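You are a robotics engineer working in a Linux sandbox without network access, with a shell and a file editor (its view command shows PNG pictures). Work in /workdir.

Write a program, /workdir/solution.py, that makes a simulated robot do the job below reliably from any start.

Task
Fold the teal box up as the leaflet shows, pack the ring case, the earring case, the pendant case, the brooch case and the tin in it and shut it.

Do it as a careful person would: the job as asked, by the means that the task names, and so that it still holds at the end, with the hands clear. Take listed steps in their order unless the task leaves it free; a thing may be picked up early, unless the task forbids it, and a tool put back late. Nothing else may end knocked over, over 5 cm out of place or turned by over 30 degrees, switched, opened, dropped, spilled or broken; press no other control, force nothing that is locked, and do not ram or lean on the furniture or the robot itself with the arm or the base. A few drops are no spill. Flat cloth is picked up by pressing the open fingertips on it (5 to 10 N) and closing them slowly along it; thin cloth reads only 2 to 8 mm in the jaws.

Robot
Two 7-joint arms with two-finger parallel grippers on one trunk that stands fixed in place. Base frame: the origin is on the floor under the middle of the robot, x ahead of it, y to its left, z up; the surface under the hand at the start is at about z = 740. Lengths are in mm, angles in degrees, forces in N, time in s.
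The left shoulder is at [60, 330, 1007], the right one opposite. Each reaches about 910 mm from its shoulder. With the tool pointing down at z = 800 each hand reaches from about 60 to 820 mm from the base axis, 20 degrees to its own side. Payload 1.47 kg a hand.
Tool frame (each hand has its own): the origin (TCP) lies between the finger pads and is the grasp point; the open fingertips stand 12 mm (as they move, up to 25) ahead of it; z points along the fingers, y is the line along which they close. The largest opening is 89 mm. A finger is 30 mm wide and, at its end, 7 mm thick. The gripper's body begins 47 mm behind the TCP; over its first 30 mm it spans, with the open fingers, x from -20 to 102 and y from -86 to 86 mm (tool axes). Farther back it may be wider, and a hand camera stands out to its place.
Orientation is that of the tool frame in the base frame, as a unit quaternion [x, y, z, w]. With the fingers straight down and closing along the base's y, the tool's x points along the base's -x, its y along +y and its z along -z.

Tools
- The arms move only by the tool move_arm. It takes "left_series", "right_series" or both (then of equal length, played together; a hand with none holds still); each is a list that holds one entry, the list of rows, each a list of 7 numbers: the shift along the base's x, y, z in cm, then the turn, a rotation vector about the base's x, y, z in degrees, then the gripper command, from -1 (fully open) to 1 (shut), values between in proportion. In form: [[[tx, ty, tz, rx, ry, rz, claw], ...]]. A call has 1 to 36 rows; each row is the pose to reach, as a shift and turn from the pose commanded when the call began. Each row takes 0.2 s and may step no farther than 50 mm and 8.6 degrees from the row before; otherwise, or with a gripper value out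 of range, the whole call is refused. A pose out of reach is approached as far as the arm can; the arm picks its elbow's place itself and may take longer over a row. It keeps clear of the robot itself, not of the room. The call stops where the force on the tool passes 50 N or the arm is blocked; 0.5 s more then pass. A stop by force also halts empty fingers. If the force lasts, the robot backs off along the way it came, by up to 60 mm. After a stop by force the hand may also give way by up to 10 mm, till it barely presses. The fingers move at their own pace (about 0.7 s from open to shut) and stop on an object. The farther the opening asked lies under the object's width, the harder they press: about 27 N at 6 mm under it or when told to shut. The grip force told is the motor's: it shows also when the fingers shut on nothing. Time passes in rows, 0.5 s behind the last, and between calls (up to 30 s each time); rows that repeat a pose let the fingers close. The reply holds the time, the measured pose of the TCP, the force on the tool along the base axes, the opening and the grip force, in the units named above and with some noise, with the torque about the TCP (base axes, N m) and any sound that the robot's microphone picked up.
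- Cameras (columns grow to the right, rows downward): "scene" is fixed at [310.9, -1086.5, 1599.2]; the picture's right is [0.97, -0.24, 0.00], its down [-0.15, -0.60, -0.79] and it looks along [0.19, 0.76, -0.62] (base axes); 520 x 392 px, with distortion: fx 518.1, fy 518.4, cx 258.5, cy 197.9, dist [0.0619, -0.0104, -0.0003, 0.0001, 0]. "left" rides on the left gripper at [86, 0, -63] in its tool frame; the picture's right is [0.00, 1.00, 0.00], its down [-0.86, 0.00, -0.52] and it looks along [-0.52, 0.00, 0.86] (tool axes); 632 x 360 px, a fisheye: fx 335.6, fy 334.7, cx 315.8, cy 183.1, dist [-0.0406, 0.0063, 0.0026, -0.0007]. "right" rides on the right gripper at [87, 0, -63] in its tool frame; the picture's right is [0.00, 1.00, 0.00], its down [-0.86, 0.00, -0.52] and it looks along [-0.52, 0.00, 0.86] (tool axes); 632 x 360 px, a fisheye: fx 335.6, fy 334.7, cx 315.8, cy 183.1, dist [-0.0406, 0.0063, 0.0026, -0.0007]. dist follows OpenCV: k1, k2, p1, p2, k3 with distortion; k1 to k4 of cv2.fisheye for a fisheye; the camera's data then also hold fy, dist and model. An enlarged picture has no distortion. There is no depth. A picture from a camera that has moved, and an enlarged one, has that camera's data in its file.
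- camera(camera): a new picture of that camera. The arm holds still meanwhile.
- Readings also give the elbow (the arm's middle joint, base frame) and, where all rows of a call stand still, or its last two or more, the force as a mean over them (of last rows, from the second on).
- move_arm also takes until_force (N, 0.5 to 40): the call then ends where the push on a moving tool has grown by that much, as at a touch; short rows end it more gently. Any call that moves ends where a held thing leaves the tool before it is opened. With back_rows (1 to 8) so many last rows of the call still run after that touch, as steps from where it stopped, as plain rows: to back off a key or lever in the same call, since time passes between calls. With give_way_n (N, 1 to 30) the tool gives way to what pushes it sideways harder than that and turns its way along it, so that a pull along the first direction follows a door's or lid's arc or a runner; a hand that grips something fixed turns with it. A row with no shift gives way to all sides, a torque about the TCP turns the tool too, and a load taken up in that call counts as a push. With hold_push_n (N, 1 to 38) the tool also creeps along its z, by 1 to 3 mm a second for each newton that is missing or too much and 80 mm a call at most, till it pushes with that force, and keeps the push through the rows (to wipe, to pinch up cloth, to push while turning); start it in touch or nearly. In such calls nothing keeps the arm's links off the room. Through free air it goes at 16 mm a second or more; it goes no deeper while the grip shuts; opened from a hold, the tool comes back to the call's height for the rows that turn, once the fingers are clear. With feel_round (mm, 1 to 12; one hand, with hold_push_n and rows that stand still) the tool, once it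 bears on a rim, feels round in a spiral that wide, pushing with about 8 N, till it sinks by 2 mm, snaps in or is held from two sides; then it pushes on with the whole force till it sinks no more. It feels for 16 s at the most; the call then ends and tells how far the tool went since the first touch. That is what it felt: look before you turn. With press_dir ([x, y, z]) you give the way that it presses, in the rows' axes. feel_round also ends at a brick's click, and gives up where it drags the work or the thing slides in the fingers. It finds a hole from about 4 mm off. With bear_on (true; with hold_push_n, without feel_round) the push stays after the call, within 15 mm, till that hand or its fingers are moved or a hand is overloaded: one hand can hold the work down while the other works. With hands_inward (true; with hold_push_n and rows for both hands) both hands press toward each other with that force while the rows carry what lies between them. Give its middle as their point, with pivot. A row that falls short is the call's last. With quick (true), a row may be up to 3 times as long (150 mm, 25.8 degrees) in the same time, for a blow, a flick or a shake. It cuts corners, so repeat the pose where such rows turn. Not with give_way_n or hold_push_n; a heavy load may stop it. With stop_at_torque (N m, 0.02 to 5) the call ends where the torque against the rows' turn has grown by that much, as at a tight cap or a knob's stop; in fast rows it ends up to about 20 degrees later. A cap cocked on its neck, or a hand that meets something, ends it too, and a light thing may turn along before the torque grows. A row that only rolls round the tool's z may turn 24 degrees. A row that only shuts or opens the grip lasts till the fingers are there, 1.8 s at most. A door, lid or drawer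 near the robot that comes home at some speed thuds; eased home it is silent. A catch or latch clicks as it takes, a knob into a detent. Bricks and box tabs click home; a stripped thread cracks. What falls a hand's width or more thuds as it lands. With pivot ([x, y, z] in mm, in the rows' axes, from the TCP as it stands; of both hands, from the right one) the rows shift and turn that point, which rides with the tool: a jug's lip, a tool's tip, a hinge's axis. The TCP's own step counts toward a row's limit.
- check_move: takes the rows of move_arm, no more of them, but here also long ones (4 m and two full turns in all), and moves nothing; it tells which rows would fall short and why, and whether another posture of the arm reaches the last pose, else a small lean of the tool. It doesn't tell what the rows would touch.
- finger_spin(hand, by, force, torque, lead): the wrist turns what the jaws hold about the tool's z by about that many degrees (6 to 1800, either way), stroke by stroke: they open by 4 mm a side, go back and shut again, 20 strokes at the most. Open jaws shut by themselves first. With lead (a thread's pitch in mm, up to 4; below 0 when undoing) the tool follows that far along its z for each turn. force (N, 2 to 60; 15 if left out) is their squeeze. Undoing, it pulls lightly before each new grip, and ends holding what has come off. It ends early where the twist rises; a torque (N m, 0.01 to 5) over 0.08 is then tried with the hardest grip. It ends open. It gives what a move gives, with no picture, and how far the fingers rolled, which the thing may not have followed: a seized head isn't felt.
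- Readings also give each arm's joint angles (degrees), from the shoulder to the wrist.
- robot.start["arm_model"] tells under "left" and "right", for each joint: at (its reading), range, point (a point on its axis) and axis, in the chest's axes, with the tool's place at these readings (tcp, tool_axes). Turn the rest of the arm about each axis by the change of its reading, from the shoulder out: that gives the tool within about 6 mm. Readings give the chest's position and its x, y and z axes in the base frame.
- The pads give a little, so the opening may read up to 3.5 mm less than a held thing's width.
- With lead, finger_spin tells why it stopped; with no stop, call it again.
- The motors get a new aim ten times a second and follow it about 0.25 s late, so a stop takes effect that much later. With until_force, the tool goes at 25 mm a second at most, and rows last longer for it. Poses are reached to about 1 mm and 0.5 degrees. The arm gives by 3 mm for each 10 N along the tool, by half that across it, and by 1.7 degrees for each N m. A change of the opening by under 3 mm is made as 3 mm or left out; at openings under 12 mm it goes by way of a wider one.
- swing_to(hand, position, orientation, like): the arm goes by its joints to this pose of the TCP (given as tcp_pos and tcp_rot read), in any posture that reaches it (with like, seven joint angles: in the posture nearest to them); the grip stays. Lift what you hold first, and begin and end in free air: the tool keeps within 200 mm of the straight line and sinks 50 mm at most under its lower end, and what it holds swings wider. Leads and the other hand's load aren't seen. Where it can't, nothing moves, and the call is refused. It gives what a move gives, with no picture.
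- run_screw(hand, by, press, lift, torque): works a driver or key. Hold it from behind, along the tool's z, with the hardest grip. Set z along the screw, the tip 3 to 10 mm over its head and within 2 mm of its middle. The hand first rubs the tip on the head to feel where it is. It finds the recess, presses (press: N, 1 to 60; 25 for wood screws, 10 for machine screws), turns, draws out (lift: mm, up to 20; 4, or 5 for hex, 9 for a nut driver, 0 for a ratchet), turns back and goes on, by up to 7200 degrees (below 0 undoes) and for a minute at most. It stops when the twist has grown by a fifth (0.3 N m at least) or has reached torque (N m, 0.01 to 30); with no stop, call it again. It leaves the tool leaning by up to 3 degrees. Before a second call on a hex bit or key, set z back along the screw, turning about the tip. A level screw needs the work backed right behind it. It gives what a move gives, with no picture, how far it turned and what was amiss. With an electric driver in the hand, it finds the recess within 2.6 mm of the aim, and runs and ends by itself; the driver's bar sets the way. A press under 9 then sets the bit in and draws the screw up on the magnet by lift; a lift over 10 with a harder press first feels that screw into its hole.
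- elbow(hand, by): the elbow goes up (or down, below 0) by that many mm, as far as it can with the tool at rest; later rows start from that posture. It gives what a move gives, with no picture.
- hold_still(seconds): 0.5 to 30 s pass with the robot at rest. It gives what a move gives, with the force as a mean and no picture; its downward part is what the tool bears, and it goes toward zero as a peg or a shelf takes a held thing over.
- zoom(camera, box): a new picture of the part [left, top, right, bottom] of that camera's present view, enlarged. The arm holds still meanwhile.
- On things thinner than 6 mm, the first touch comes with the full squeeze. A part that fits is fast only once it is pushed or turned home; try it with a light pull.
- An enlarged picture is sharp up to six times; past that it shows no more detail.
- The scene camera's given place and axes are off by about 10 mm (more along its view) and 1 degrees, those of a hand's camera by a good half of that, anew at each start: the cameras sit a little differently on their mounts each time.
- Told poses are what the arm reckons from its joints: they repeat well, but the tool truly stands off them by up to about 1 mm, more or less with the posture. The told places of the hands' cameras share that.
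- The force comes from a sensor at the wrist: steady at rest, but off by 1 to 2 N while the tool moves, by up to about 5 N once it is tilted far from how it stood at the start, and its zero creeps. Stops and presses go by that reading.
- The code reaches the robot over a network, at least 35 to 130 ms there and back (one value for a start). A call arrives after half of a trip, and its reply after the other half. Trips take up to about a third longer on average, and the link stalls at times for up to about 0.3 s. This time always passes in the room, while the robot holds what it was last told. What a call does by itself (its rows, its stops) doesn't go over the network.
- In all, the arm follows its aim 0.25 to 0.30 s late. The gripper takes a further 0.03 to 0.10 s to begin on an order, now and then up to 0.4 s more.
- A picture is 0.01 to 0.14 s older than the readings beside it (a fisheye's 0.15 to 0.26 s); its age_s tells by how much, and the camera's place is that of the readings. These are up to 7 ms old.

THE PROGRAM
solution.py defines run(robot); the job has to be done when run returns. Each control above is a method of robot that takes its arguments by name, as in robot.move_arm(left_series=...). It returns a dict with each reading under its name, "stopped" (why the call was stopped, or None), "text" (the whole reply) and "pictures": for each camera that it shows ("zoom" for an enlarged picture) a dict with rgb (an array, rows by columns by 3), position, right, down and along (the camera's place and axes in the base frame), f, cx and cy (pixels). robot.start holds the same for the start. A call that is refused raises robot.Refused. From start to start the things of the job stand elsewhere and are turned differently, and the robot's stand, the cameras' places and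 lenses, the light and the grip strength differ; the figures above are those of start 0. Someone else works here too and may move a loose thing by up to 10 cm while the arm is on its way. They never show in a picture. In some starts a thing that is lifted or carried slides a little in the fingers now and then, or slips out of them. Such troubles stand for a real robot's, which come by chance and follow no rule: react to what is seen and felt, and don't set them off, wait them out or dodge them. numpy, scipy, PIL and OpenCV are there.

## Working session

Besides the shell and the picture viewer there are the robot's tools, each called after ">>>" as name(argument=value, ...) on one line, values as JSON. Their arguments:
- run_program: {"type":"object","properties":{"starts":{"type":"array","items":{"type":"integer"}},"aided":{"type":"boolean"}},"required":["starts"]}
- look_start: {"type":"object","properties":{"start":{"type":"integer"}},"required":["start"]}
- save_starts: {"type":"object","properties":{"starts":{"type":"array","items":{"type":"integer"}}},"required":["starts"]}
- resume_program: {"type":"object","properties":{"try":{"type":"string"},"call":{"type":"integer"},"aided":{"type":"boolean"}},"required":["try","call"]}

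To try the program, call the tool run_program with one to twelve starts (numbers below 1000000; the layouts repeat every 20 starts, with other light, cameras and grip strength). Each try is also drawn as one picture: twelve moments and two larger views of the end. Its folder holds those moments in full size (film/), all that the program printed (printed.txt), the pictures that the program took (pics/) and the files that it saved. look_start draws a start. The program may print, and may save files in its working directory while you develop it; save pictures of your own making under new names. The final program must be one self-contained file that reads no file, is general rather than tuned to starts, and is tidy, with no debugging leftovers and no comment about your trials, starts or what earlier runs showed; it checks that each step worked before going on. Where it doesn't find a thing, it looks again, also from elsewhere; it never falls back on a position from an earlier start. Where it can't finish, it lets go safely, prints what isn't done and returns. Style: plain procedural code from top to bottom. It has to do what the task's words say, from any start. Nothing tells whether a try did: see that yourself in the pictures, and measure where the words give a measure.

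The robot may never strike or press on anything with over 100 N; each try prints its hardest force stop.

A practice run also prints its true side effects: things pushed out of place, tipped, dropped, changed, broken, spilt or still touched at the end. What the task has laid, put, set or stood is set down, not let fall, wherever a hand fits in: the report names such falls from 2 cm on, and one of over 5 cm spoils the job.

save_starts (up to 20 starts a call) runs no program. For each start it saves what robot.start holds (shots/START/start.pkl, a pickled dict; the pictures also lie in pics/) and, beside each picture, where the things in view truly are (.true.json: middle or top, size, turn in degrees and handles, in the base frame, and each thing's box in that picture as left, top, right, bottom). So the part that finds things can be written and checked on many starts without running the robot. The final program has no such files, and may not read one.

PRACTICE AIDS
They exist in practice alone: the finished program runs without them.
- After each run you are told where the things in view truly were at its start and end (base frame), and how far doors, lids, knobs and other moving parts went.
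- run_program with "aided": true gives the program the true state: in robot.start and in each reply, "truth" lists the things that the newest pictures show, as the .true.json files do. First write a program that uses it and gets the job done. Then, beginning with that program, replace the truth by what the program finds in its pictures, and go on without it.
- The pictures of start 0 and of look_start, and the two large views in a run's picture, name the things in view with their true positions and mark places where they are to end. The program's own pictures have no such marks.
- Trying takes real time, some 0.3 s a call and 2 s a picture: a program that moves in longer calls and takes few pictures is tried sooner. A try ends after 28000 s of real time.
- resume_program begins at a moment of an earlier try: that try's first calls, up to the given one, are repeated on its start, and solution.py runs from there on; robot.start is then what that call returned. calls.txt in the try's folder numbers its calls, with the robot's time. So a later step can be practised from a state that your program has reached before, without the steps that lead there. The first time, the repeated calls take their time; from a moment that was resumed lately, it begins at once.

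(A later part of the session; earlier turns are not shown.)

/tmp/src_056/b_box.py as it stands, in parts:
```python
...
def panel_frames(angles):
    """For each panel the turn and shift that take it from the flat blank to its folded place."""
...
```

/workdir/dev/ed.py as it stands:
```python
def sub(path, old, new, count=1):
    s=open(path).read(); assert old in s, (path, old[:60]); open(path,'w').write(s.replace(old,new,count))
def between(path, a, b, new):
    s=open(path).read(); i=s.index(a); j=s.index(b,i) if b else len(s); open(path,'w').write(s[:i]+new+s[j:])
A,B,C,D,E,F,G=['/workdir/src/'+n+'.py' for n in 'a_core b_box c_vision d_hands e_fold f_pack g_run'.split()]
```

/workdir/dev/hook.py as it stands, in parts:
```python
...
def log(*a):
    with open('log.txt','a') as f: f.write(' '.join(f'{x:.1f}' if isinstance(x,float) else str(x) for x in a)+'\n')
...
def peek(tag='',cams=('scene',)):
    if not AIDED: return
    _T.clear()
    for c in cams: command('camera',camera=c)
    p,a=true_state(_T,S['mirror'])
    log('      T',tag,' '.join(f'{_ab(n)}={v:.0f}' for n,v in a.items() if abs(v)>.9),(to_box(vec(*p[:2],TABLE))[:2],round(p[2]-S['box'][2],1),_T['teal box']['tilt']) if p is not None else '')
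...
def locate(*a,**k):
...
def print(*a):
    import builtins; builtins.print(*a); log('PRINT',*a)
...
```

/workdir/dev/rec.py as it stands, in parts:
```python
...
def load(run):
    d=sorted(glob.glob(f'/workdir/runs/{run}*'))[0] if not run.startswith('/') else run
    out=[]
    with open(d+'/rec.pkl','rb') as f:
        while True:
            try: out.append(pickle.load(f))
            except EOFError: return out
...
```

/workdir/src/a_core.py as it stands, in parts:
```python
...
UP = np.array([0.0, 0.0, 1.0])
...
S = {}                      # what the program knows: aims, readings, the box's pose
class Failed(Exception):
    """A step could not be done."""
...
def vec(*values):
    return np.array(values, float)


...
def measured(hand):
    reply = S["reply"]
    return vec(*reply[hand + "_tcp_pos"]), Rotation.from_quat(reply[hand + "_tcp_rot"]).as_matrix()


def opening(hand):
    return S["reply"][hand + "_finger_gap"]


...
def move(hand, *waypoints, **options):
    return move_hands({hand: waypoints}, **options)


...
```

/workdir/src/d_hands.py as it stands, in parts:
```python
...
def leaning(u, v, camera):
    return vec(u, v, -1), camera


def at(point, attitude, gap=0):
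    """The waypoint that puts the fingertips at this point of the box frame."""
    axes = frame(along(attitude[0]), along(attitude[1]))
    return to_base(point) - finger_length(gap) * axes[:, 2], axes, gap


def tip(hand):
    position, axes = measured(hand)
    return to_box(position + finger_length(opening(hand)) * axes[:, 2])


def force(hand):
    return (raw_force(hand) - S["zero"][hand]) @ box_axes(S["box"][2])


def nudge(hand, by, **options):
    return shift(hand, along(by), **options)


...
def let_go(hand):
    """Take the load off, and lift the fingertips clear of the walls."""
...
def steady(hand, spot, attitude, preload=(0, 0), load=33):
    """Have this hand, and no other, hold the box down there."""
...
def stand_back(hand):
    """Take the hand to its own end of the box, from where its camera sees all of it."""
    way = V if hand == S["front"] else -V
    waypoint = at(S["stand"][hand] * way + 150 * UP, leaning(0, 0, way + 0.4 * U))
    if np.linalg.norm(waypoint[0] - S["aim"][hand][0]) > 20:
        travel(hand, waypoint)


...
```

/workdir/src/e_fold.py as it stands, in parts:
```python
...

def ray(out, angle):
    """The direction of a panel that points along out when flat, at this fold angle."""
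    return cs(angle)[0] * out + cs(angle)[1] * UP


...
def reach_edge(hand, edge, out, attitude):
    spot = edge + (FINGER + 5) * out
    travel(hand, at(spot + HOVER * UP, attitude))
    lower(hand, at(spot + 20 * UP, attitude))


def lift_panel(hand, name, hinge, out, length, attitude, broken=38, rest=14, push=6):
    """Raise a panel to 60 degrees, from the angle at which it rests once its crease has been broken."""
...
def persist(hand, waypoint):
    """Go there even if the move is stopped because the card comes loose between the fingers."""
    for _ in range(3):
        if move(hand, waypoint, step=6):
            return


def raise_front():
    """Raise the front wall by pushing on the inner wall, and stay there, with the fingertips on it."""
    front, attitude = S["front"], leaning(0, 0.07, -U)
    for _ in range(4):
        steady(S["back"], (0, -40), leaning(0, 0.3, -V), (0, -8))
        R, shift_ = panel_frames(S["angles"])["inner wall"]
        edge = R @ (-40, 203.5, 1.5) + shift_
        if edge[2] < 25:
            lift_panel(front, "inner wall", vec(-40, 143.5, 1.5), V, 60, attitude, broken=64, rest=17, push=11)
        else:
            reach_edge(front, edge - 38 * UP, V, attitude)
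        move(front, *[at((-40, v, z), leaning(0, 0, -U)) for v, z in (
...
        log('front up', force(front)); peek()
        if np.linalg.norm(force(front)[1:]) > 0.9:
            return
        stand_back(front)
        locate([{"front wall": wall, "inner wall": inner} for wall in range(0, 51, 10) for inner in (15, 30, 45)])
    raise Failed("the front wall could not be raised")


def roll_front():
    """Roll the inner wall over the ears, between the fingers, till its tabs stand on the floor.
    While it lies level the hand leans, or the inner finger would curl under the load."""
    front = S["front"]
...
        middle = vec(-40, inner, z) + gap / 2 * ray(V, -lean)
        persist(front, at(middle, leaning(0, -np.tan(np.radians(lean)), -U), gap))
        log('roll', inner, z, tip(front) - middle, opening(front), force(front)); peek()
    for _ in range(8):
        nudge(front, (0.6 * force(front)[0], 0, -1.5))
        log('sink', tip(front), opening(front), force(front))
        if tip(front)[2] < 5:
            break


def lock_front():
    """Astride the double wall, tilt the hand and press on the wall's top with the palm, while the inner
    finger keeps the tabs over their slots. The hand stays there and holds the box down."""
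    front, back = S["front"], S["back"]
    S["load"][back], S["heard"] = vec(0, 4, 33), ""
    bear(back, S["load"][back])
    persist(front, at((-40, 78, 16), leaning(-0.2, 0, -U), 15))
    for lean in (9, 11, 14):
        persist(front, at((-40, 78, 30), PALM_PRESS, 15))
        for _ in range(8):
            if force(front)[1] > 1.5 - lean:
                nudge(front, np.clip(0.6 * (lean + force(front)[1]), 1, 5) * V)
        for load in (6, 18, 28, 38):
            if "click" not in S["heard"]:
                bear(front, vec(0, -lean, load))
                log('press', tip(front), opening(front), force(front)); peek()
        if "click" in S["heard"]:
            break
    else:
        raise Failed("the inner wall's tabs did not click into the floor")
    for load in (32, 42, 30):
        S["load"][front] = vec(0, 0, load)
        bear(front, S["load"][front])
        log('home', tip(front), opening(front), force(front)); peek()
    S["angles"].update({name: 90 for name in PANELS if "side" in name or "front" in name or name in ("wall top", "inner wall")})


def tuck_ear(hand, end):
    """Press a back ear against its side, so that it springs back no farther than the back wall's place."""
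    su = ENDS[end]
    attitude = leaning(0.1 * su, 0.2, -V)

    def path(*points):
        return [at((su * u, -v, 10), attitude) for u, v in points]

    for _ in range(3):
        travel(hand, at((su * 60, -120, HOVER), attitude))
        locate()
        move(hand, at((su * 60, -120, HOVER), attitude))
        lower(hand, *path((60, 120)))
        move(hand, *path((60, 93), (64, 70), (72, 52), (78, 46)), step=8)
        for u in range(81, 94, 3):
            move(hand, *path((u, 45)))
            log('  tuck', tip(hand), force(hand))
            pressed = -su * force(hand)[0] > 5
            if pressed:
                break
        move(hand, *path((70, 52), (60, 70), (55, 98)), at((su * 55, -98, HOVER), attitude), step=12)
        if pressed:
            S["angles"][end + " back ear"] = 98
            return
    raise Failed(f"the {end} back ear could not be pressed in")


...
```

```bash
cd /workdir; python3 - <<'P'
exec(open('dev/ed.py').read())
between(E,'def raise_front():','def lock_front():','''def raise_front():
    """Raise the front wall by pushing on the inner wall, and stay there, with the fingertips on it."""
    front, attitude = S["front"], leaning(0, 0.07, -U)
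    steady(S["back"], (0, -40), leaning(0, 0.3, -V), (0, -8))
    R, shift_ = panel_frames(S["angles"])["inner wall"]
    edge = R @ (-40, 203.5, 1.5) + shift_
    if edge[2] < 25:
        lift_panel(front, "inner wall", vec(-40, 143.5, 1.5), V, 60, attitude, broken=64, rest=17, push=11)
    else:
        reach_edge(front, edge - 38 * UP, V, attitude)
    droop = 0.45 * np.clip(S["angles"]["wall top"] + S["angles"]["inner wall"] - 45, 0, 35)
    move(front, *[at((-40, v, z - droop), leaning(0, 0, -U)) for v, z in (
        (181, 46), (163, 66), (142, 84), (117, 95), (90, 99), (65, 98), (53, 96), (44, 94), (40, 93))], step=8)
    log('front up', force(front)); peek()


def roll_front():
    """Roll the inner wall over the ears, between the fingers, till its tabs stand on the floor.
    While it lies level the hand leans, or the inner finger would curl under the load."""
    front, u, relief = S["front"], -40, 0
    for inner, z, gap, lean in ((43, 81, 55, 0), (44, 76, 54, 22), (45, 66, 51, 22), (46, 56, 48, 22), (48, 48, 44, 18), (51, 41, 39, 12),
                                (54, 34, 33, 6), (58, 28, 28, 0), (64, 22, 21, 0), (70, 15, 15, 0), (73, 8, 12, 0)):
        middle = vec(u, inner, z + relief) + gap / 2 * ray(V, -lean)
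        persist(front, at(middle, leaning(0, -np.tan(np.radians(lean)), -U), gap))
        log('roll', inner, z, tip(front) - middle, opening(front), force(front)); peek()
        if z == 56 and force(front)[2] < 1.5:
            raise Failed("the fingers lost the inner wall")
        u, relief = u + 0.25 * force(front)[0], max(relief + 0.5 * (force(front)[2] - 37), 0)
    for _ in range(14):
        nudge(front, (0.6 * force(front)[0], 0, -1.5))
        log('sink', tip(front), opening(front), force(front))
        if tip(front)[2] < 5:
            return
    raise Failed("the inner wall jammed on the ears")


''')
sub(E,'''            if force(front)[1] > 1.5 - lean:
                nudge(''','''            if force(front)[1] > 1.5 - lean and tip(front)[1] < 105:
                nudge(''')
sub(E,'''def tuck_ear(hand, end):''','''def make_front():
    """Make the double front wall. Where that goes wrong, let it spring back and begin from how it then stands."""
    front = S["front"]
    for _ in range(4):
        try:
            raise_front()
            roll_front()
            lock_front()
            return
        except Failed as trouble:
            print(f"front wall: {trouble}")
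        move(front, (*measured(front), 40 * (opening(front) > 1)))
        let_go(front)
        stand_back(front)
        locate([{"front wall": wall, "wall top": top, "inner wall": inner}
                for wall in range(0, 61, 12) for top in (8, 30) for inner in (15, 30, 45, 62)])
    raise Failed("the front wall could not be made")


def tuck_ear(hand, end):''')
sub(G,'''    raise_front()
    roll_front()
    lock_front()
''','''    make_front()
''')
P
dev/B 066_start40 229 'raise_front()
roll_front()
_r=raise_front; _n=[0]
def raise_front2():
    _n[0]+=1
    if _n[0]==1: raise Failed("test")
    _r()
globals()["raise_front"]=raise_front2
make_front()'
```

```text
(no output)
```

>>> resume_program(try="066_start40", call=229, aided=true)

```text
start 40: the program ran to its end; ended at 475 s after 63 calls; force stops 1, the hardest at 84 N; side effects: order box is still touched; order box inner is still touched; picture: runs/074_start40/film.png
truly, at the start (base frame, mm): teal box middle [536.0, 15.0, 741.0], turned 177.0 degrees; ring case middle [496.0, 320.0, 756.0], turned 15.0 degrees; teal box inside top [536.0, 14.0, 743.0], turned 177.0 degrees; earring case middle [749.0, 296.0, 753.0], turned 25.0 degrees; pendant case middle [498.0, 411.0, 753.0], turned 91.0 degrees; brooch case middle [573.0, -449.0, 754.0], turned -118.0 degrees; tin middle [664.0, -342.0, 752.0], turned 113.0 degrees; teal box inner wall middle [544.0, 190.0, 741.0], turned to -0.0 degrees (shut 90.0, open 0.0); teal box wall top middle [542.0, 158.0, 741.0], turned to -0.0 degrees (shut 90.0, open 0.0); teal box right front ear middle [410.0, 129.0, 741.0], turned to -0.0 degrees (shut 90.0, open 0.0); teal box front wall middle [541.0, 126.0, 741.0], turned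 to -0.0 degrees (shut 90.0, open 0.0); teal box right lid wing middle [407.0, -199.0, 741.0], turned to 0.0 degrees (shut 90.0, open 0.0); teal box right back ear middle [401.0, -86.0, 741.0], turned to 0.0 degrees (shut 90.0, open 0.0); teal box lid middle [526.0, -201.0, 741.0], turned to 0.0 degrees (shut 90.0, open 0.0); teal box back wall middle [531.0, -95.0, 741.0], turned to -0.0 degrees (shut 90.0, open 0.0); teal box right side middle [405.0, 21.0, 741.0], turned to 0.0 degrees (shut 90.0, open 0.0)
truly, at the end (base frame, mm): teal box middle [539.0, 27.0, 741.0], turned -179.0 degrees; ring case middle [496.0, 320.0, 756.0], turned 15.0 degrees; teal box inside top [539.0, 25.0, 743.0], turned -179.0 degrees; earring case middle [749.0, 296.0, 753.0], turned 25.0 degrees; pendant case middle [498.0, 411.0, 753.0], turned 91.0 degrees; brooch case middle [573.0, -449.0, 754.0], turned -118.0 degrees; tin middle [664.0, -342.0, 752.0], turned 113.0 degrees; teal box right front ear middle [464.0, 104.0, 772.0], turned to 89.4 degrees (shut 90.0, open 0.0); teal box inner wall middle [538.0, 90.0, 781.0], turned to 102.6 degrees (shut 90.0, open 0.0); teal box wall top middle [537.0, 108.0, 802.0], turned to 43.8 degrees (shut 90.0, open 0.0); teal box front wall middle [537.0, 110.0, 771.0], turned to 88.0 degrees (shut 90.0, open 0.0); teal box back wall middle [541.0, -84.0, 742.0], turned to -0.0 degrees (shut 90.0, open 0.0); teal box left back ear middle [615.0, -57.0, 772.0], turned to 76.3 degrees (shut 90.0, open 0.0); teal box right back ear middle [466.0, -59.0, 772.0], turned to 76.8 degrees (shut 90.0, open 0.0); teal box right side middle [436.0, 25.0, 771.0], turned to 87.4 degrees (shut 90.0, open 0.0); teal box left side middle [642.0, 29.0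, 771.0], turned to 87.4 degrees (shut 90.0, open 0.0)
truly, parts that move: teal box inner wall turns from 90 (shut) to 0 (open) degrees: -0 at the start, -0 to 120.8 on the way, 102.6 at the end; teal box wall top turns from 90 (shut) to 0 (open) degrees: -0 at the start, -0 to 56.6 on the way, 43.8 at the end; teal box right front ear turns from 90 (shut) to 0 (open) degrees: -0 at the start, -0 to 99.2 on the way, 89.4 at the end; teal box front wall turns from 90 (shut) to 0 (open) degrees: -0 at the start, -0 to 92.2 on the way, 88 at the end; teal box right lid wing turns from 90 (shut) to 0 (open) degrees: 0 at the start, 0 to 0 on the way, 0 at the end; teal box right back ear turns from 90 (shut) to 0 (open) degrees: 0 at the start, 0 to 77 on the way, 76.8 at the end; teal box lid turns from 90 (shut) to 0 (open) degrees: 0 at the start, 0 to 0 on the way, -0 at the end; teal box back wall turns from 90 (shut) to 0 (open) degrees: -0 at the start, -0 to -0 on the way, -0 at the end
front wall: test
```

```bash
cd /workdir; dev/L 074 170 | grep -v '^    share' | sed 's/(array.*//' | cut -c1-130 | tail -90
```

```text
=== 074_start40
  carry 64 13.8 2.9 [-41.6 174.7  55.1]
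  carry 60 3.2 2.4 [-40.2 184.7  32.5]
front up [0.2 2.  0.8]
      T  fw=92 wt=11 iw=46 fs=74 fbe=76 ns=77 nfe=99 nbe=77 
roll 43 81 [-0.1 -1.9  2. ] 55.7 [-0.3 -1.   3.2]
      T  fw=90 wt=13 iw=59 fs=74 fbe=76 ns=77 nfe=90 nbe=77 
roll 44 76 [ 0.5 -0.9  1.7] 53.1 [-0.2 -0.8  5. ]
      T  fw=90 wt=12 iw=63 fs=75 fbe=76 ns=77 nfe=91 nbe=77 
roll 45 66 [ 0.8 -3.3  6. ] 52.0 [-3.1 -2.1 12.6]
      T  fw=91 wt=10 iw=72 fs=76 fbe=76 ns=77 nfe=92 nbe=77 
roll 46 56 [ 1.6 -4.4 10.4] 50.4 [-3.8 -2.  21.1]
      T  fw=91 wt=8 iw=80 fs=77 fbe=76 ns=78 nfe=92 nbe=77 
roll 48 48 [ 2.8 -6.4 15.3] 46.7 [-6.7 -0.8 29.5]
      T  fw=91 wt=8 iw=84 fs=78 fbe=76 ns=78 nfe=92 nbe=77 
roll 51 41 [ 4.4 -8.2 19.7] 42.4 [-6.5 -1.9 34.8]
      T  fw=91 wt=7 iw=89 fs=79 fbe=76 ns=78 nfe=91 nbe=77 
roll 54 34 [ 6.  -7.8 23.5] 40.8 [-5.8  0.3 39.5]
      T  fw=91 wt=5 iw=96 fs=81 fbe=76 ns=79 nfe=91 nbe=77 
roll 58 28 [ 7.6 -8.8 24.5] 39.2 [-4.4  0.5 39.2]
      T  fw=90 wt=5 iw=103 fs=82 fbe=76 ns=80 nfe=90 nbe=77 
roll 64 22 [ 8.5 -9.2 21.7] 37.6 [ 0.6 -4.  34.8]
      T  fw=90 wt=12 iw=108 fs=82 fbe=76 ns=82 nfe=90 nbe=77 
roll 70 15 [  8.1 -10.4  23.7] 34.4 [-1.5 -3.8 37. ]
      T  fw=90 wt=20 iw=111 fs=83 fbe=76 ns=83 nfe=90 nbe=77 
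roll 73 8 [ 8.9 -8.7 22.9] 28.5 [-1.7 -3.1 38.3]
      T  fw=89 wt=34 iw=113 fs=85 fbe=76 ns=85 nfe=90 nbe=77 
sink [-39.3  73.4  27.2] 22.1 [ 2.  -1.1 30.7]
   call 283 t 462.8 stopped in row 3 (left hand): the held thing left the tool;  []
sink [-45.5  78.    9.4] 12.5 [-0.8  1.  -0.5]
sink [-45.5  78.1   9.4] 12.5 [0.4 0.8 0.9]
sink [-45.3  78.2   8.4] 12.0 [-1.1  2.   4.5]
sink [-45.1  78.2   7.7] 12.0 [-0.1  1.8  4.2]
sink [-45.2  78.4   6.2] 12.0 [-0.1  1.6  4. ]
sink [-45.1  78.4   5.2] 12.0 [0.9 2.5 4.8]
sink [-45.2  78.5   3.2] 12.0 [-0.5  2.   5. ]
PRINT front wall: test
   call 292 t 475.1 stopped in row 6 (right hand): the force on the tool passed  []
e 683, in let_go
    move(hand, (position + 2 * UP, axes, None), (None, None, None), (None, None, None),
    ~~~~^^^^^^^^^^^^^^^^^^^^^^^^^^^^^^^^^^^^^^^^^^^^^^^^^^^^^^^^^^^^^^^^^^^^^^^^^^^^^^^
         (position + max(HOVER - tip(hand)[2], 10) * UP, axes, None))
         ^^^^^^^^^^^^^^^^^^^^^^^^^^^^^^^^^^^^^^^^^^^^^^^^^^^^^^^^^^^^
  File "solution.py", line 165, in move
    return move_hands({hand: waypoints}, **options)
  File "solution.py", line 159, in move_hands
    if not ran_through(reply, paths.keys()):
           ~~~~~~~~~~~^^^^^^^^^^^^^^^^^^^^^
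  File "solution.py", line 140, in ran_through
    raise Failed("the arm ran into something")
<run_path>.Failed: the arm ran into something

MARK end call 292 t 475.1 [5, 22, 24, 124, -15, 36, -139] [21, 31, 9, 113, 19, 29, 100]
```

```bash
cd /workdir; python3 - <<'P'
exec(open('dev/ed.py').read())
between(E,'def roll_front():','    for _ in range(14):','''def astride(inner, z, gap, lean, u=-40):
    """The waypoint that puts the inner fingertip there, with the other finger outside the front wall."""
    return at(vec(u, inner, z) + gap / 2 * ray(V, -lean), leaning(0, -np.tan(np.radians(lean)), -U), gap)


def roll_front():
    """Roll the inner wall over the ears, between the fingers, till its tabs stand on the floor."""
    front, u, relief = S["front"], -40, 0
    for inner, z, gap, lean in ROLL:
        persist(front, astride(inner, z + relief, gap, lean, u))
        log('roll', inner, z, tip(front), opening(front), force(front)); peek()
        if z > 50 and lean and force(front)[2] < 1:
            raise Failed("the fingers lost the inner wall")
        u, relief = u + 0.25 * force(front)[0], max(relief + 0.5 * (force(front)[2] - 37), 0)
''')
sub(E,'''

def ray(out, angle):''','''
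# The inner fingertip's v and z, the opening and the hand's lean, which keeps that finger from curling under load.
ROLL = [(43, 81, 55, 0), (44, 76, 54, 22), (45, 66, 51, 22), (46, 56, 48, 22), (48, 48, 44, 18), (51, 41, 39, 12),
        (54, 34, 33, 6), (58, 28, 28, 0), (64, 22, 21, 0), (70, 15, 15, 0), (73, 8, 12, 0)]


def ray(out, angle):''')
sub(E,'''        move(front, (*measured(front), 40 * (opening(front) > 1)))
''','''        for step in ROLL[::-1]:     # back the way it came, or the inner wall would wedge against the finger
            if opening(front) > 1 and step[1] > tip(front)[2]:
                persist(front, astride(*step))
''')
P
dev/B 066_start40 229 'raise_front()
roll_front()
_r=raise_front; _n=[0]
def raise_front2():
    _n[0]+=1
    if _n[0]==1: raise Failed("test")
    _r()
globals()["raise_front"]=raise_front2
make_front()'
```

```text
(no output)
```

>>> resume_program(try="066_start40", call=229, aided=true)

```text
start 40: the program ran to its end; ended at 739 s after 236 calls; force stops 0; side effects: order box is still touched; picture: runs/075_start40/film.png
truly, at the start (base frame, mm): teal box middle [536.0, 15.0, 741.0], turned 177.0 degrees; ring case middle [496.0, 320.0, 756.0], turned 15.0 degrees; teal box inside top [536.0, 14.0, 743.0], turned 177.0 degrees; earring case middle [749.0, 296.0, 753.0], turned 25.0 degrees; pendant case middle [498.0, 411.0, 753.0], turned 91.0 degrees; brooch case middle [573.0, -449.0, 754.0], turned -118.0 degrees; tin middle [664.0, -342.0, 752.0], turned 113.0 degrees; teal box inner wall middle [544.0, 190.0, 741.0], turned to -0.0 degrees (shut 90.0, open 0.0); teal box wall top middle [542.0, 158.0, 741.0], turned to -0.0 degrees (shut 90.0, open 0.0); teal box right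 front ear middle [410.0, 129.0, 741.0], turned to -0.0 degrees (shut 90.0, open 0.0); teal box front wall middle [541.0, 126.0, 741.0], turned to -0.0 degrees (shut 90.0, open 0.0); teal box right lid wing middle [407.0, -199.0, 741.0], turned to 0.0 degrees (shut 90.0, open 0.0); teal box right back ear middle [401.0, -86.0, 741.0], turned to 0.0 degrees (shut 90.0, open 0.0); teal box lid middle [526.0, -201.0, 741.0], turned to 0.0 degrees (shut 90.0, open 0.0); teal box back wall middle [531.0, -95.0, 741.0], turned to -0.0 degrees (shut 90.0, open 0.0); teal box right side middle [405.0, 21.0, 741.0], turned to 0.0 degrees (shut 90.0, open 0.0)
truly, at the end (base frame, mm): teal box middle [539.0, 28.0, 741.0], turned -178.0 degrees; ring case middle [496.0, 320.0, 756.0], turned 15.0 degrees; teal box inside top [539.0, 26.0, 743.0], turned -178.0 degrees; earring case middle [749.0, 296.0, 753.0], turned 25.0 degrees; pendant case middle [498.0, 411.0, 753.0], turned 91.0 degrees; brooch case middle [573.0, -449.0, 754.0], turned -118.0 degrees; tin middle [664.0, -342.0, 752.0], turned 113.0 degrees; teal box back wall middle [543.0, -83.0, 741.0], turned to 0.0 degrees (shut 90.0, open 0.0); teal box left back ear middle [626.0, -54.0, 778.0], turned to 76.4 degrees (shut 90.0, open 0.0); teal box right back ear middle [459.0, -60.0, 778.0], turned to 76.8 degrees (shut 90.0, open 0.0); teal box left side middle [650.0, 32.0, 769.0], turned to 70.6 degrees (shut 90.0, open 0.0); teal box right side middle [429.0, 24.0, 769.0], turned to 71.9 degrees (shut 90.0, open 0.0); teal box inner wall middle [535.0, 161.0, 787.0], turned to 80.3 degrees (shut 90.0, open 0.0); teal box wall top middle [534.0, 168.0, 759.0], turned to 15.8 degrees (shut 90.0, open 0.0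); teal box left front ear middle [620.0, 116.0, 778.0], turned to 76.1 degrees (shut 90.0, open 0.0); teal box right front ear middle [453.0, 110.0, 778.0], turned to 77.1 degrees (shut 90.0, open 0.0)
truly, parts that move: teal box inner wall turns from 90 (shut) to 0 (open) degrees: -0 at the start, -0 to 136.8 on the way, 80.3 at the end; teal box wall top turns from 90 (shut) to 0 (open) degrees: -0 at the start, -0.2 to 57.7 on the way, 15.8 at the end; teal box right front ear turns from 90 (shut) to 0 (open) degrees: -0 at the start, -0 to 99.3 on the way, 77.1 at the end; teal box front wall turns from 90 (shut) to 0 (open) degrees: -0 at the start, -0.1 to 92.3 on the way, 15.7 at the end; teal box right lid wing turns from 90 (shut) to 0 (open) degrees: 0 at the start, 0 to 0 on the way, 0 at the end; teal box right back ear turns from 90 (shut) to 0 (open) degrees: 0 at the start, 0 to 77 on the way, 76.8 at the end; teal box lid turns from 90 (shut) to 0 (open) degrees: 0 at the start, 0 to 0 on the way, -0 at the end; teal box back wall turns from 90 (shut) to 0 (open) degrees: -0 at the start, -0 to -0 on the way, 0 at the end
front wall: test
front wall: the fingers lost the inner wall
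front wall: the inner wall's tabs did not click into the floor
front wall: the fingers lost the inner wall
```

```bash
cd /workdir; dev/L 075 170 | grep -v '^    share' | sed 's/(array.*//' | cut -c1-130 | sed -n '/PRINT front wall: test/,$p' | head -70
```

```text
PRINT front wall: test
  LOC 305 [540.2  23.9   1.8] err [0.  1.3 0.3] fw=51/54 wt=31/31 iw=69/63 fs=78/77 ffe=78/79 fbe=76/82 ns=82/80 nfe=81/78 nbe=77/
front up [ 0.5 -0.  -3.5]
      T  fw=40 wt=32 iw=71 fs=76 ffe=71 fbe=76 ns=82 nfe=77 nbe=77 
roll 43 81 [-40.2  70.7  80. ] 55.2 [ 0.4 -0.6 -3.1]
      T  fw=29 wt=28 iw=63 fs=76 ffe=71 fbe=76 ns=82 nfe=77 nbe=77 
roll 44 76 [-39.9  69.2  65.1] 55.2 [-0.5 -1.  -1.8]
      T  fw=8 wt=35 iw=88 fs=76 ffe=71 fbe=76 ns=82 nfe=77 nbe=77 
PRINT front wall: the fingers lost the inner wall
  LOC 324 [540.3  24.3   1.6] err [0.1 1.5 0.1] wt=32/34 iw=71/66 fs=76/76 ffe=71/79 fbe=76/83 ns=82/80 nfe=77/78 nbe=77/83
front up [ 0.1 -0.2 -0.1]
      T  fw=18 wt=32 iw=71 fs=76 fbe=76 ns=82 nfe=77 nbe=77 
roll 43 81 [-39.8  70.8  80.9] 54.7 [ 0.2 -0.1  0. ]
      T  fw=18 wt=32 iw=71 fs=76 fbe=76 ns=82 nfe=77 nbe=77 
roll 44 76 [-40.   69.8  66.2] 54.7 [-0.3 -0.7  1.7]
      T  fw=8 wt=36 iw=87 fs=76 fbe=76 ns=82 nfe=77 nbe=77 
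roll 45 66 [-39.7  68.6  57.3] 51.5 [ 0.5 -0.8  2.1]
      T  fw=3 wt=37 iw=95 fs=76 fbe=76 ns=82 nfe=77 nbe=77 
roll 46 56 [-40.1  68.2  47.7] 48.3 [ 0.4 -1.3  2.5]
      T  wt=39 iw=102 fs=76 fbe=76 ns=82 nfe=80 nbe=77 
roll 48 48 [-39.9  68.6  41.7] 43.5 [-1.  -1.7  2.5]
      T  wt=40 iw=104 fs=76 fbe=76 ns=81 nfe=82 nbe=77 
roll 51 41 [-39.8  69.9  37.8] 38.7 [-0.1 -1.1  2.3]
      T  wt=41 iw=104 fs=76 fbe=76 ns=81 nfe=83 nbe=77 
roll 54 34 [-40.2  70.1  33.5] 32.3 [ 0.6 -1.3  2.2]
      T  wt=42 iw=106 fs=76 fbe=76 ns=81 nfe=83 nbe=77 
roll 58 28 [-40.4  71.3  28.2] 27.2 [-0.3 -1.4  2.5]
      T  wt=42 iw=108 fs=76 fbe=76 ns=81 nfe=84 nbe=77 
roll 64 22 [-39.3  73.6  23.8] 21.1 [ 0.3 -2.2  3.1]
      T  wt=43 iw=113 fs=76 fbe=76 ns=81 nfe=87 nbe=77 
roll 70 15 [-39.3  76.4  16.4] 14.7 [ 0.8 -2.   2.7]
      T  wt=44 iw=119 fs=76 fbe=76 ns=81 nfe=90 nbe=77 
roll 73 8 [-39.1  77.7   9. ] 12.0 [-0.6 -2.6  2.8]
      T  wt=45 iw=125 fs=76 fbe=76 ns=81 nfe=92 nbe=77 
sink [-39.3  78.1   7.7] 12.5 [ 0.9 -2.6  2.8]
sink [-39.4  78.    5.7] 12.5 [ 0.1 -2.6  2.4]
sink [-39.5  78.4   4.9] 12.5 [ 0.1 -2.5  2.6]
MARK lock_front  call 354 t 581.1 [4, 25, 23, 122, -16, 36, -139] [20, 31, 10, 113, 20, 28, 100]
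press [-42.2  97.1  34.1] 16.3 [ 0.9 -7.7  7.1]
      T  wt=29 iw=112 ffe=76 fbe=76 ns=77 nfe=75 nbe=77 
press [-42.   90.7  21.3] 16.3 [  0.4 -11.    8.3]
      T  wt=30 iw=127 ffe=79 fbe=76 ns=77 nfe=79 nbe=77 
press [-38.4  87.8  12.2] 17.3 [-0.6 -9.1 23.8]
      T  wt=33 iw=134 ffe=81 fbe=76 ns=85 nfe=82 nbe=77 
press [-38.3  87.6  11.4] 17.6 [-2.2 -7.5 38.6]
      T  wt=33 iw=135 ffe=81 fbe=76 ns=86 nfe=83 nbe=77 
   call 382 t 614.5 stopped in row 5 (left hand): the held thing left the tool;  []
press [-42.6 100.6  34.6] 16.3 [ 0.3 -8.8  8.4]
      T  wt=25 iw=115 fs=71 ffe=76 fbe=76 nfe=74 nbe=77 
press [-42.7  95.2  25. ] 16.3 [ -0.8 -13.7   9.5]
      T  wt=24 iw=127 fs=71 ffe=77 fbe=76 nfe=77 nbe=77 
press [-41.5  90.7  12.7] 17.3 [ -1.6 -10.2  22.7]
      T  wt=30 iw=136 ffe=81 fbe=76 ns=79 nfe=82 nbe=77 
press [-41.3  90.4  11.1] 17.9 [ -0.9 -10.5  36.4]
      T  wt=30 iw=137 ffe=81 fbe=76 ns=80 nfe=82 nbe=77 
   call 409 t 646.4 stopped in row 5 (left hand): the held thing left the tool;  []
press [-42.8 115.2  43.1] 16.8 [-0.8 -9.1 13.3]
      T  wt=16 iw=108 fs=71 ffe=76 fbe=76 nfe=77 nbe=77 
press [-43.4 123.4  45.9] 17.9 [-1.1 -9.2 20.1]
      T  wt=5 iw=110 fs=71 ffe=76 fbe=76 nfe=77 nbe=77 
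press [-43.6 125.3  45.4] 19.2 [ -0.5 -11.4  28.1]
      T  iw=113 fs=71 ffe=76 fbe=76 nfe=77 nbe=77 
press [-44.8 121.5  41.4] 21.6 [ -0.2 -16.9  34. ]
      T  iw=119 fs=71 ffe=76 fbe=76 nfe=77 nbe=77 
PRINT front wall: the inner wall's tabs did not click into the floor
  LOC 448 [539.6  28.6   2.2] err [0.3 0.3 0.3] wt=17/32 iw=82/64 fs=71/70 ffe=76/79 fbe=76/85 ns=72/75 nfe=77/78 nbe=77/87
front up [-0.1  0.1  0.1]
      T  fw=16 wt=17 iw=82 fs=71 fbe=76 ns=72 nfe=77 nbe=77 
roll 43 81 [-40.5  70.6  81.1] 55.2 [ 0.1  0.1 -0.1]
      T  fw=16 wt=17 iw=82 fs=71 fbe=76 ns=72 nfe=77 nbe=77 
```

```bash
cd /workdir; python3 - <<'P'
exec(open('dev/ed.py').read())
sub(E,'''    droop = 0.45 * np.clip(S["angles"]["wall top"] + S["angles"]["inner wall"] - 45, 0, 35)
''','')
sub(E,'(-40, v, z - droop)','(-40, v, z)')
sub(E,'def roll_front():','def roll_front(steps):')
sub(E,'for inner, z, gap, lean in ROLL:','for inner, z, gap, lean in steps:')
between(E,'def make_front():','def tuck_ear','''def make_front():
    """Make the double front wall. Where that goes wrong, go back as far as need be and begin again."""
    front, standing = S["front"], False
    for _ in range(4):
        try:
            if not standing:
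                raise_front()
            roll_front(ROLL[3 * standing:])
            lock_front()
            return
        except Failed as trouble:
            print(f"front wall: {trouble}")
        for step in ROLL[:1:-1]:    # back the way it came, or the inner wall would wedge against the finger
            if opening(front) > 1 and step[1] > tip(front)[2]:
                persist(front, astride(*step))
        log('unrolled', tip(front), force(front)); peek()
        standing = opening(front) > 1 and np.linalg.norm(force(front)) > 1.2
        if not standing:
            let_go(front)
            stand_back(front)
            locate([{"front wall": wall, "inner wall": inner} for wall in range(0, 51, 10) for inner in (15, 30, 45)])
    raise Failed("the front wall could not be made")


''')
P
dev/B 066_start40 229 '_r=lock_front; _n=[0]
def lock2():
    _n[0]+=1
    if _n[0]==1:
        persist(front, at((-40, 78, 16), leaning(-0.2, 0, -U), 15)); persist(front, at((-40, 78, 30), PALM_PRESS, 15))
        raise Failed("test")
    _r()
globals()["lock_front"]=lock2
make_front()'
```

```text
(no output)
```

>>> resume_program(try="066_start40", call=229, aided=true)

```text
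start 40: the program ran to its end; ended at 546 s after 125 calls; force stops 0; side effects: order box is still touched; order box roll is still touched; order box inner is still touched; picture: runs/076_start40/film.png
truly, at the start (base frame, mm): teal box middle [536.0, 15.0, 741.0], turned 177.0 degrees; ring case middle [496.0, 320.0, 756.0], turned 15.0 degrees; teal box inside top [536.0, 14.0, 743.0], turned 177.0 degrees; earring case middle [749.0, 296.0, 753.0], turned 25.0 degrees; pendant case middle [498.0, 411.0, 753.0], turned 91.0 degrees; brooch case middle [573.0, -449.0, 754.0], turned -118.0 degrees; tin middle [664.0, -342.0, 752.0], turned 113.0 degrees; teal box inner wall middle [544.0, 190.0, 741.0], turned to -0.0 degrees (shut 90.0, open 0.0); teal box wall top middle [542.0, 158.0, 741.0], turned to -0.0 degrees (shut 90.0, open 0.0); teal box right front ear middle [410.0, 129.0, 741.0], turned to -0.0 degrees (shut 90.0, open 0.0); teal box front wall middle [541.0, 126.0, 741.0], turned to -0.0 degrees (shut 90.0, open 0.0); teal box right lid wing middle [407.0, -199.0, 741.0], turned to 0.0 degrees (shut 90.0, open 0.0); teal box right back ear middle [401.0, -86.0, 741.0], turned to 0.0 degrees (shut 90.0, open 0.0); teal box lid middle [526.0, -201.0, 741.0], turned to 0.0 degrees (shut 90.0, open 0.0); teal box back wall middle [531.0, -95.0, 741.0], turned to -0.0 degrees (shut 90.0, open 0.0); teal box right side middle [405.0, 21.0, 741.0], turned to 0.0 degrees (shut 90.0, open 0.0)
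truly, at the end (base frame, mm): teal box middle [539.0, 23.0, 741.0], turned -179.0 degrees; ring case middle [496.0, 320.0, 756.0], turned 15.0 degrees; teal box inside top [540.0, 22.0, 743.0], turned -179.0 degrees; earring case middle [749.0, 296.0, 753.0], turned 25.0 degrees; pendant case middle [498.0, 411.0, 753.0], turned 91.0 degrees; brooch case middle [573.0, -449.0, 754.0], turned -118.0 degrees; tin middle [664.0, -342.0, 752.0], turned 113.0 degrees; teal box front wall middle [537.0, 105.0, 771.0], turned to 90.4 degrees (shut 90.0, open 0.0); teal box inner wall middle [538.0, 98.0, 771.0], turned to 90.3 degrees (shut 90.0, open 0.0); teal box wall top middle [538.0, 101.0, 800.0], turned to 89.4 degrees (shut 90.0, open 0.0); teal box right front ear middle [465.0, 99.0, 771.0], turned to 90.6 degrees (shut 90.0, open 0.0); teal box back wall middle [542.0, -88.0, 741.0], turned to 0.0 degrees (shut 90.0, open 0.0); teal box left back ear middle [615.0, -60.0, 771.0], turned to 76.5 degrees (shut 90.0, open 0.0); teal box right back ear middle [468.0, -63.0, 771.0], turned to 76.9 degrees (shut 90.0, open 0.0); teal box left front ear middle [610.0, 103.0, 771.0], turned to 90.6 degrees (shut 90.0, open 0.0); teal box left side middle [641.0, 26.0, 771.0], turned to 89.2 degrees (shut 90.0, open 0.0)
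truly, parts that move: teal box inner wall turns from 90 (shut) to 0 (open) degrees: -0 at the start, -0 to 121.8 on the way, 90.3 at the end; teal box wall top turns from 90 (shut) to 0 (open) degrees: -0 at the start, -0 to 89.4 on the way, 89.4 at the end; teal box right front ear turns from 90 (shut) to 0 (open) degrees: -0 at the start, -0 to 99.4 on the way, 90.6 at the end; teal box front wall turns from 90 (shut) to 0 (open) degrees: -0 at the start, -0 to 92.3 on the way, 90.4 at the end; teal box right lid wing turns from 90 (shut) to 0 (open) degrees: 0 at the start, 0 to 0 on the way, 0 at the end; teal box right back ear turns from 90 (shut) to 0 (open) degrees: 0 at the start, 0 to 77 on the way, 76.9 at the end; teal box lid turns from 90 (shut) to 0 (open) degrees: 0 at the start, 0 to 0 on the way, -0 at the end; teal box back wall turns from 90 (shut) to 0 (open) degrees: -0 at the start, -0 to -0 on the way, 0 at the end
front wall: test
```

```bash
cd /workdir; dev/L 076 170 | grep -v '^    share' | sed 's/(array.*//' | cut -c1-130 | sed -n '/PRINT front wall: test/,$p' | head -50
```

```text
PRINT front wall: test
unrolled [-39.   68.2  56.4] [-0.9  1.2 -1. ]
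      T  fw=80 wt=31 iw=71 fs=81 fbe=76 ns=83 nfe=88 nbe=77 
roll 46 56 [-38.8  66.5  50.2] 49.3 [-1.2 -0.9  5.8]
      T  fw=84 wt=26 iw=78 fs=81 fbe=76 ns=83 nfe=89 nbe=77 
   call 299 t 485.4 stopped in row 3 (left hand): the held thing left the tool;  []
roll 48 48 [-38.8  67.1  43. ] 43.5 [-0.2 -2.7  4.1]
      T  fw=85 wt=28 iw=89 fs=84 fbe=76 ns=84 nfe=89 nbe=77 
roll 51 41 [-40.   68.1  37.8] 40.0 [ 0.3 -2.7  1.8]
      T  fw=87 wt=33 iw=95 fs=85 fbe=76 ns=85 nfe=89 nbe=77 
roll 54 34 [-40.2  70.3  31.9] 33.3 [ 0.1 -1.1  1.4]
      T  fw=89 wt=40 iw=101 fs=85 fbe=76 ns=85 nfe=89 nbe=77 
   call 307 t 493.7 stopped in row 3 (left hand): the held thing left the tool;  []
roll 58 28 [-40.5  71.6  27.8] 28.8 [-1.6  1.9  0.2]
      T  fw=89 wt=42 iw=107 fs=86 fbe=76 ns=86 nfe=90 nbe=77 
roll 64 22 [-39.8  74.5  25.6] 22.1 [-3.6  4.5  8.3]
      T  fw=90 wt=47 iw=113 fs=87 fbe=76 ns=87 nfe=90 nbe=77 
roll 70 15 [-39.1  78.5  19.3] 13.6 [-1.3  5.3  8.2]
      T  fw=90 wt=52 iw=120 fs=87 fbe=76 ns=87 nfe=90 nbe=77 
roll 73 8 [-39.1  78.8  11.9] 13.1 [0.3 3.4 6. ]
      T  fw=90 wt=54 iw=120 ffe=90 fbe=76 ns=88 nfe=90 nbe=77 
sink [-39.   78.8  10. ] 13.1 [0.4 3.3 5.2]
sink [-39.   78.8   7.7] 12.8 [-0.8  3.5  5.5]
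sink [-39.5  78.8   6.3] 12.8 [0.2 3.1 5.1]
sink [-39.6  78.8   5.9] 12.8 [0.4 2.9 5.1]
   call 321 t 508.8 stopped in row 3 (left hand): the held thing left the tool;  []
sink [-39.3  79.    3. ] 12.8 [ 1.8  0.  -1.1]
MARK lock_front  call 322 t 510.2 [2, 26, 26, 122, -20, 36, -136] [21, 31, 9, 113, 21, 28, 99]
   call 325 t 515.6 stopped in row 5 (left hand): the held thing left the tool;  []
press [-39.7  83.6  26.9] 14.4 [-1.9 -7.   3.6]
      T  fw=90 wt=59 iw=120 fs=88 ffe=90 fbe=76 nfe=90 nbe=77 
press [-39.4  83.8  18.7] 14.4 [ 0.7 -9.8 14.3]
      T  fw=90 wt=61 iw=119 fs=88 ffe=90 fbe=76 nfe=90 nbe=77 
   call 340 t 532.3  ['heard: click, click']
press [-38.3  83.3  15. ] 14.1 [-1.  -7.3 26.4]
      T  fw=90 wt=80 iw=100 fs=89 ffe=90 fbe=76 nfe=90 nbe=77 
home [-37.5  83.1  14. ] 13.6 [ 1.7 -1.8 29.1]
      T  fw=90 wt=85 iw=96 fs=89 ffe=90 fbe=76 nfe=90 nbe=77 
home [-36.4  82.2  12. ] 13.1 [-1.8  1.1 40.9]
      T  fw=90 wt=89 iw=91 fs=89 ffe=90 fbe=76 nfe=90 nbe=77 
home [-37.3  82.2  13.3] 13.1 [-3.1  1.1 32.6]
      T  fw=90 wt=89 iw=90 fs=89 ffe=91 fbe=76 nfe=91 nbe=77 
MARK end call 354 t 545.4 [1, 54, 29, 76, -7, 87, -150] [20, 31, 10, 114, 21, 27, 98]
```

```bash
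cd /workdir; dev/B
```

```text
UNDEFINED {'RESUMES'}
```

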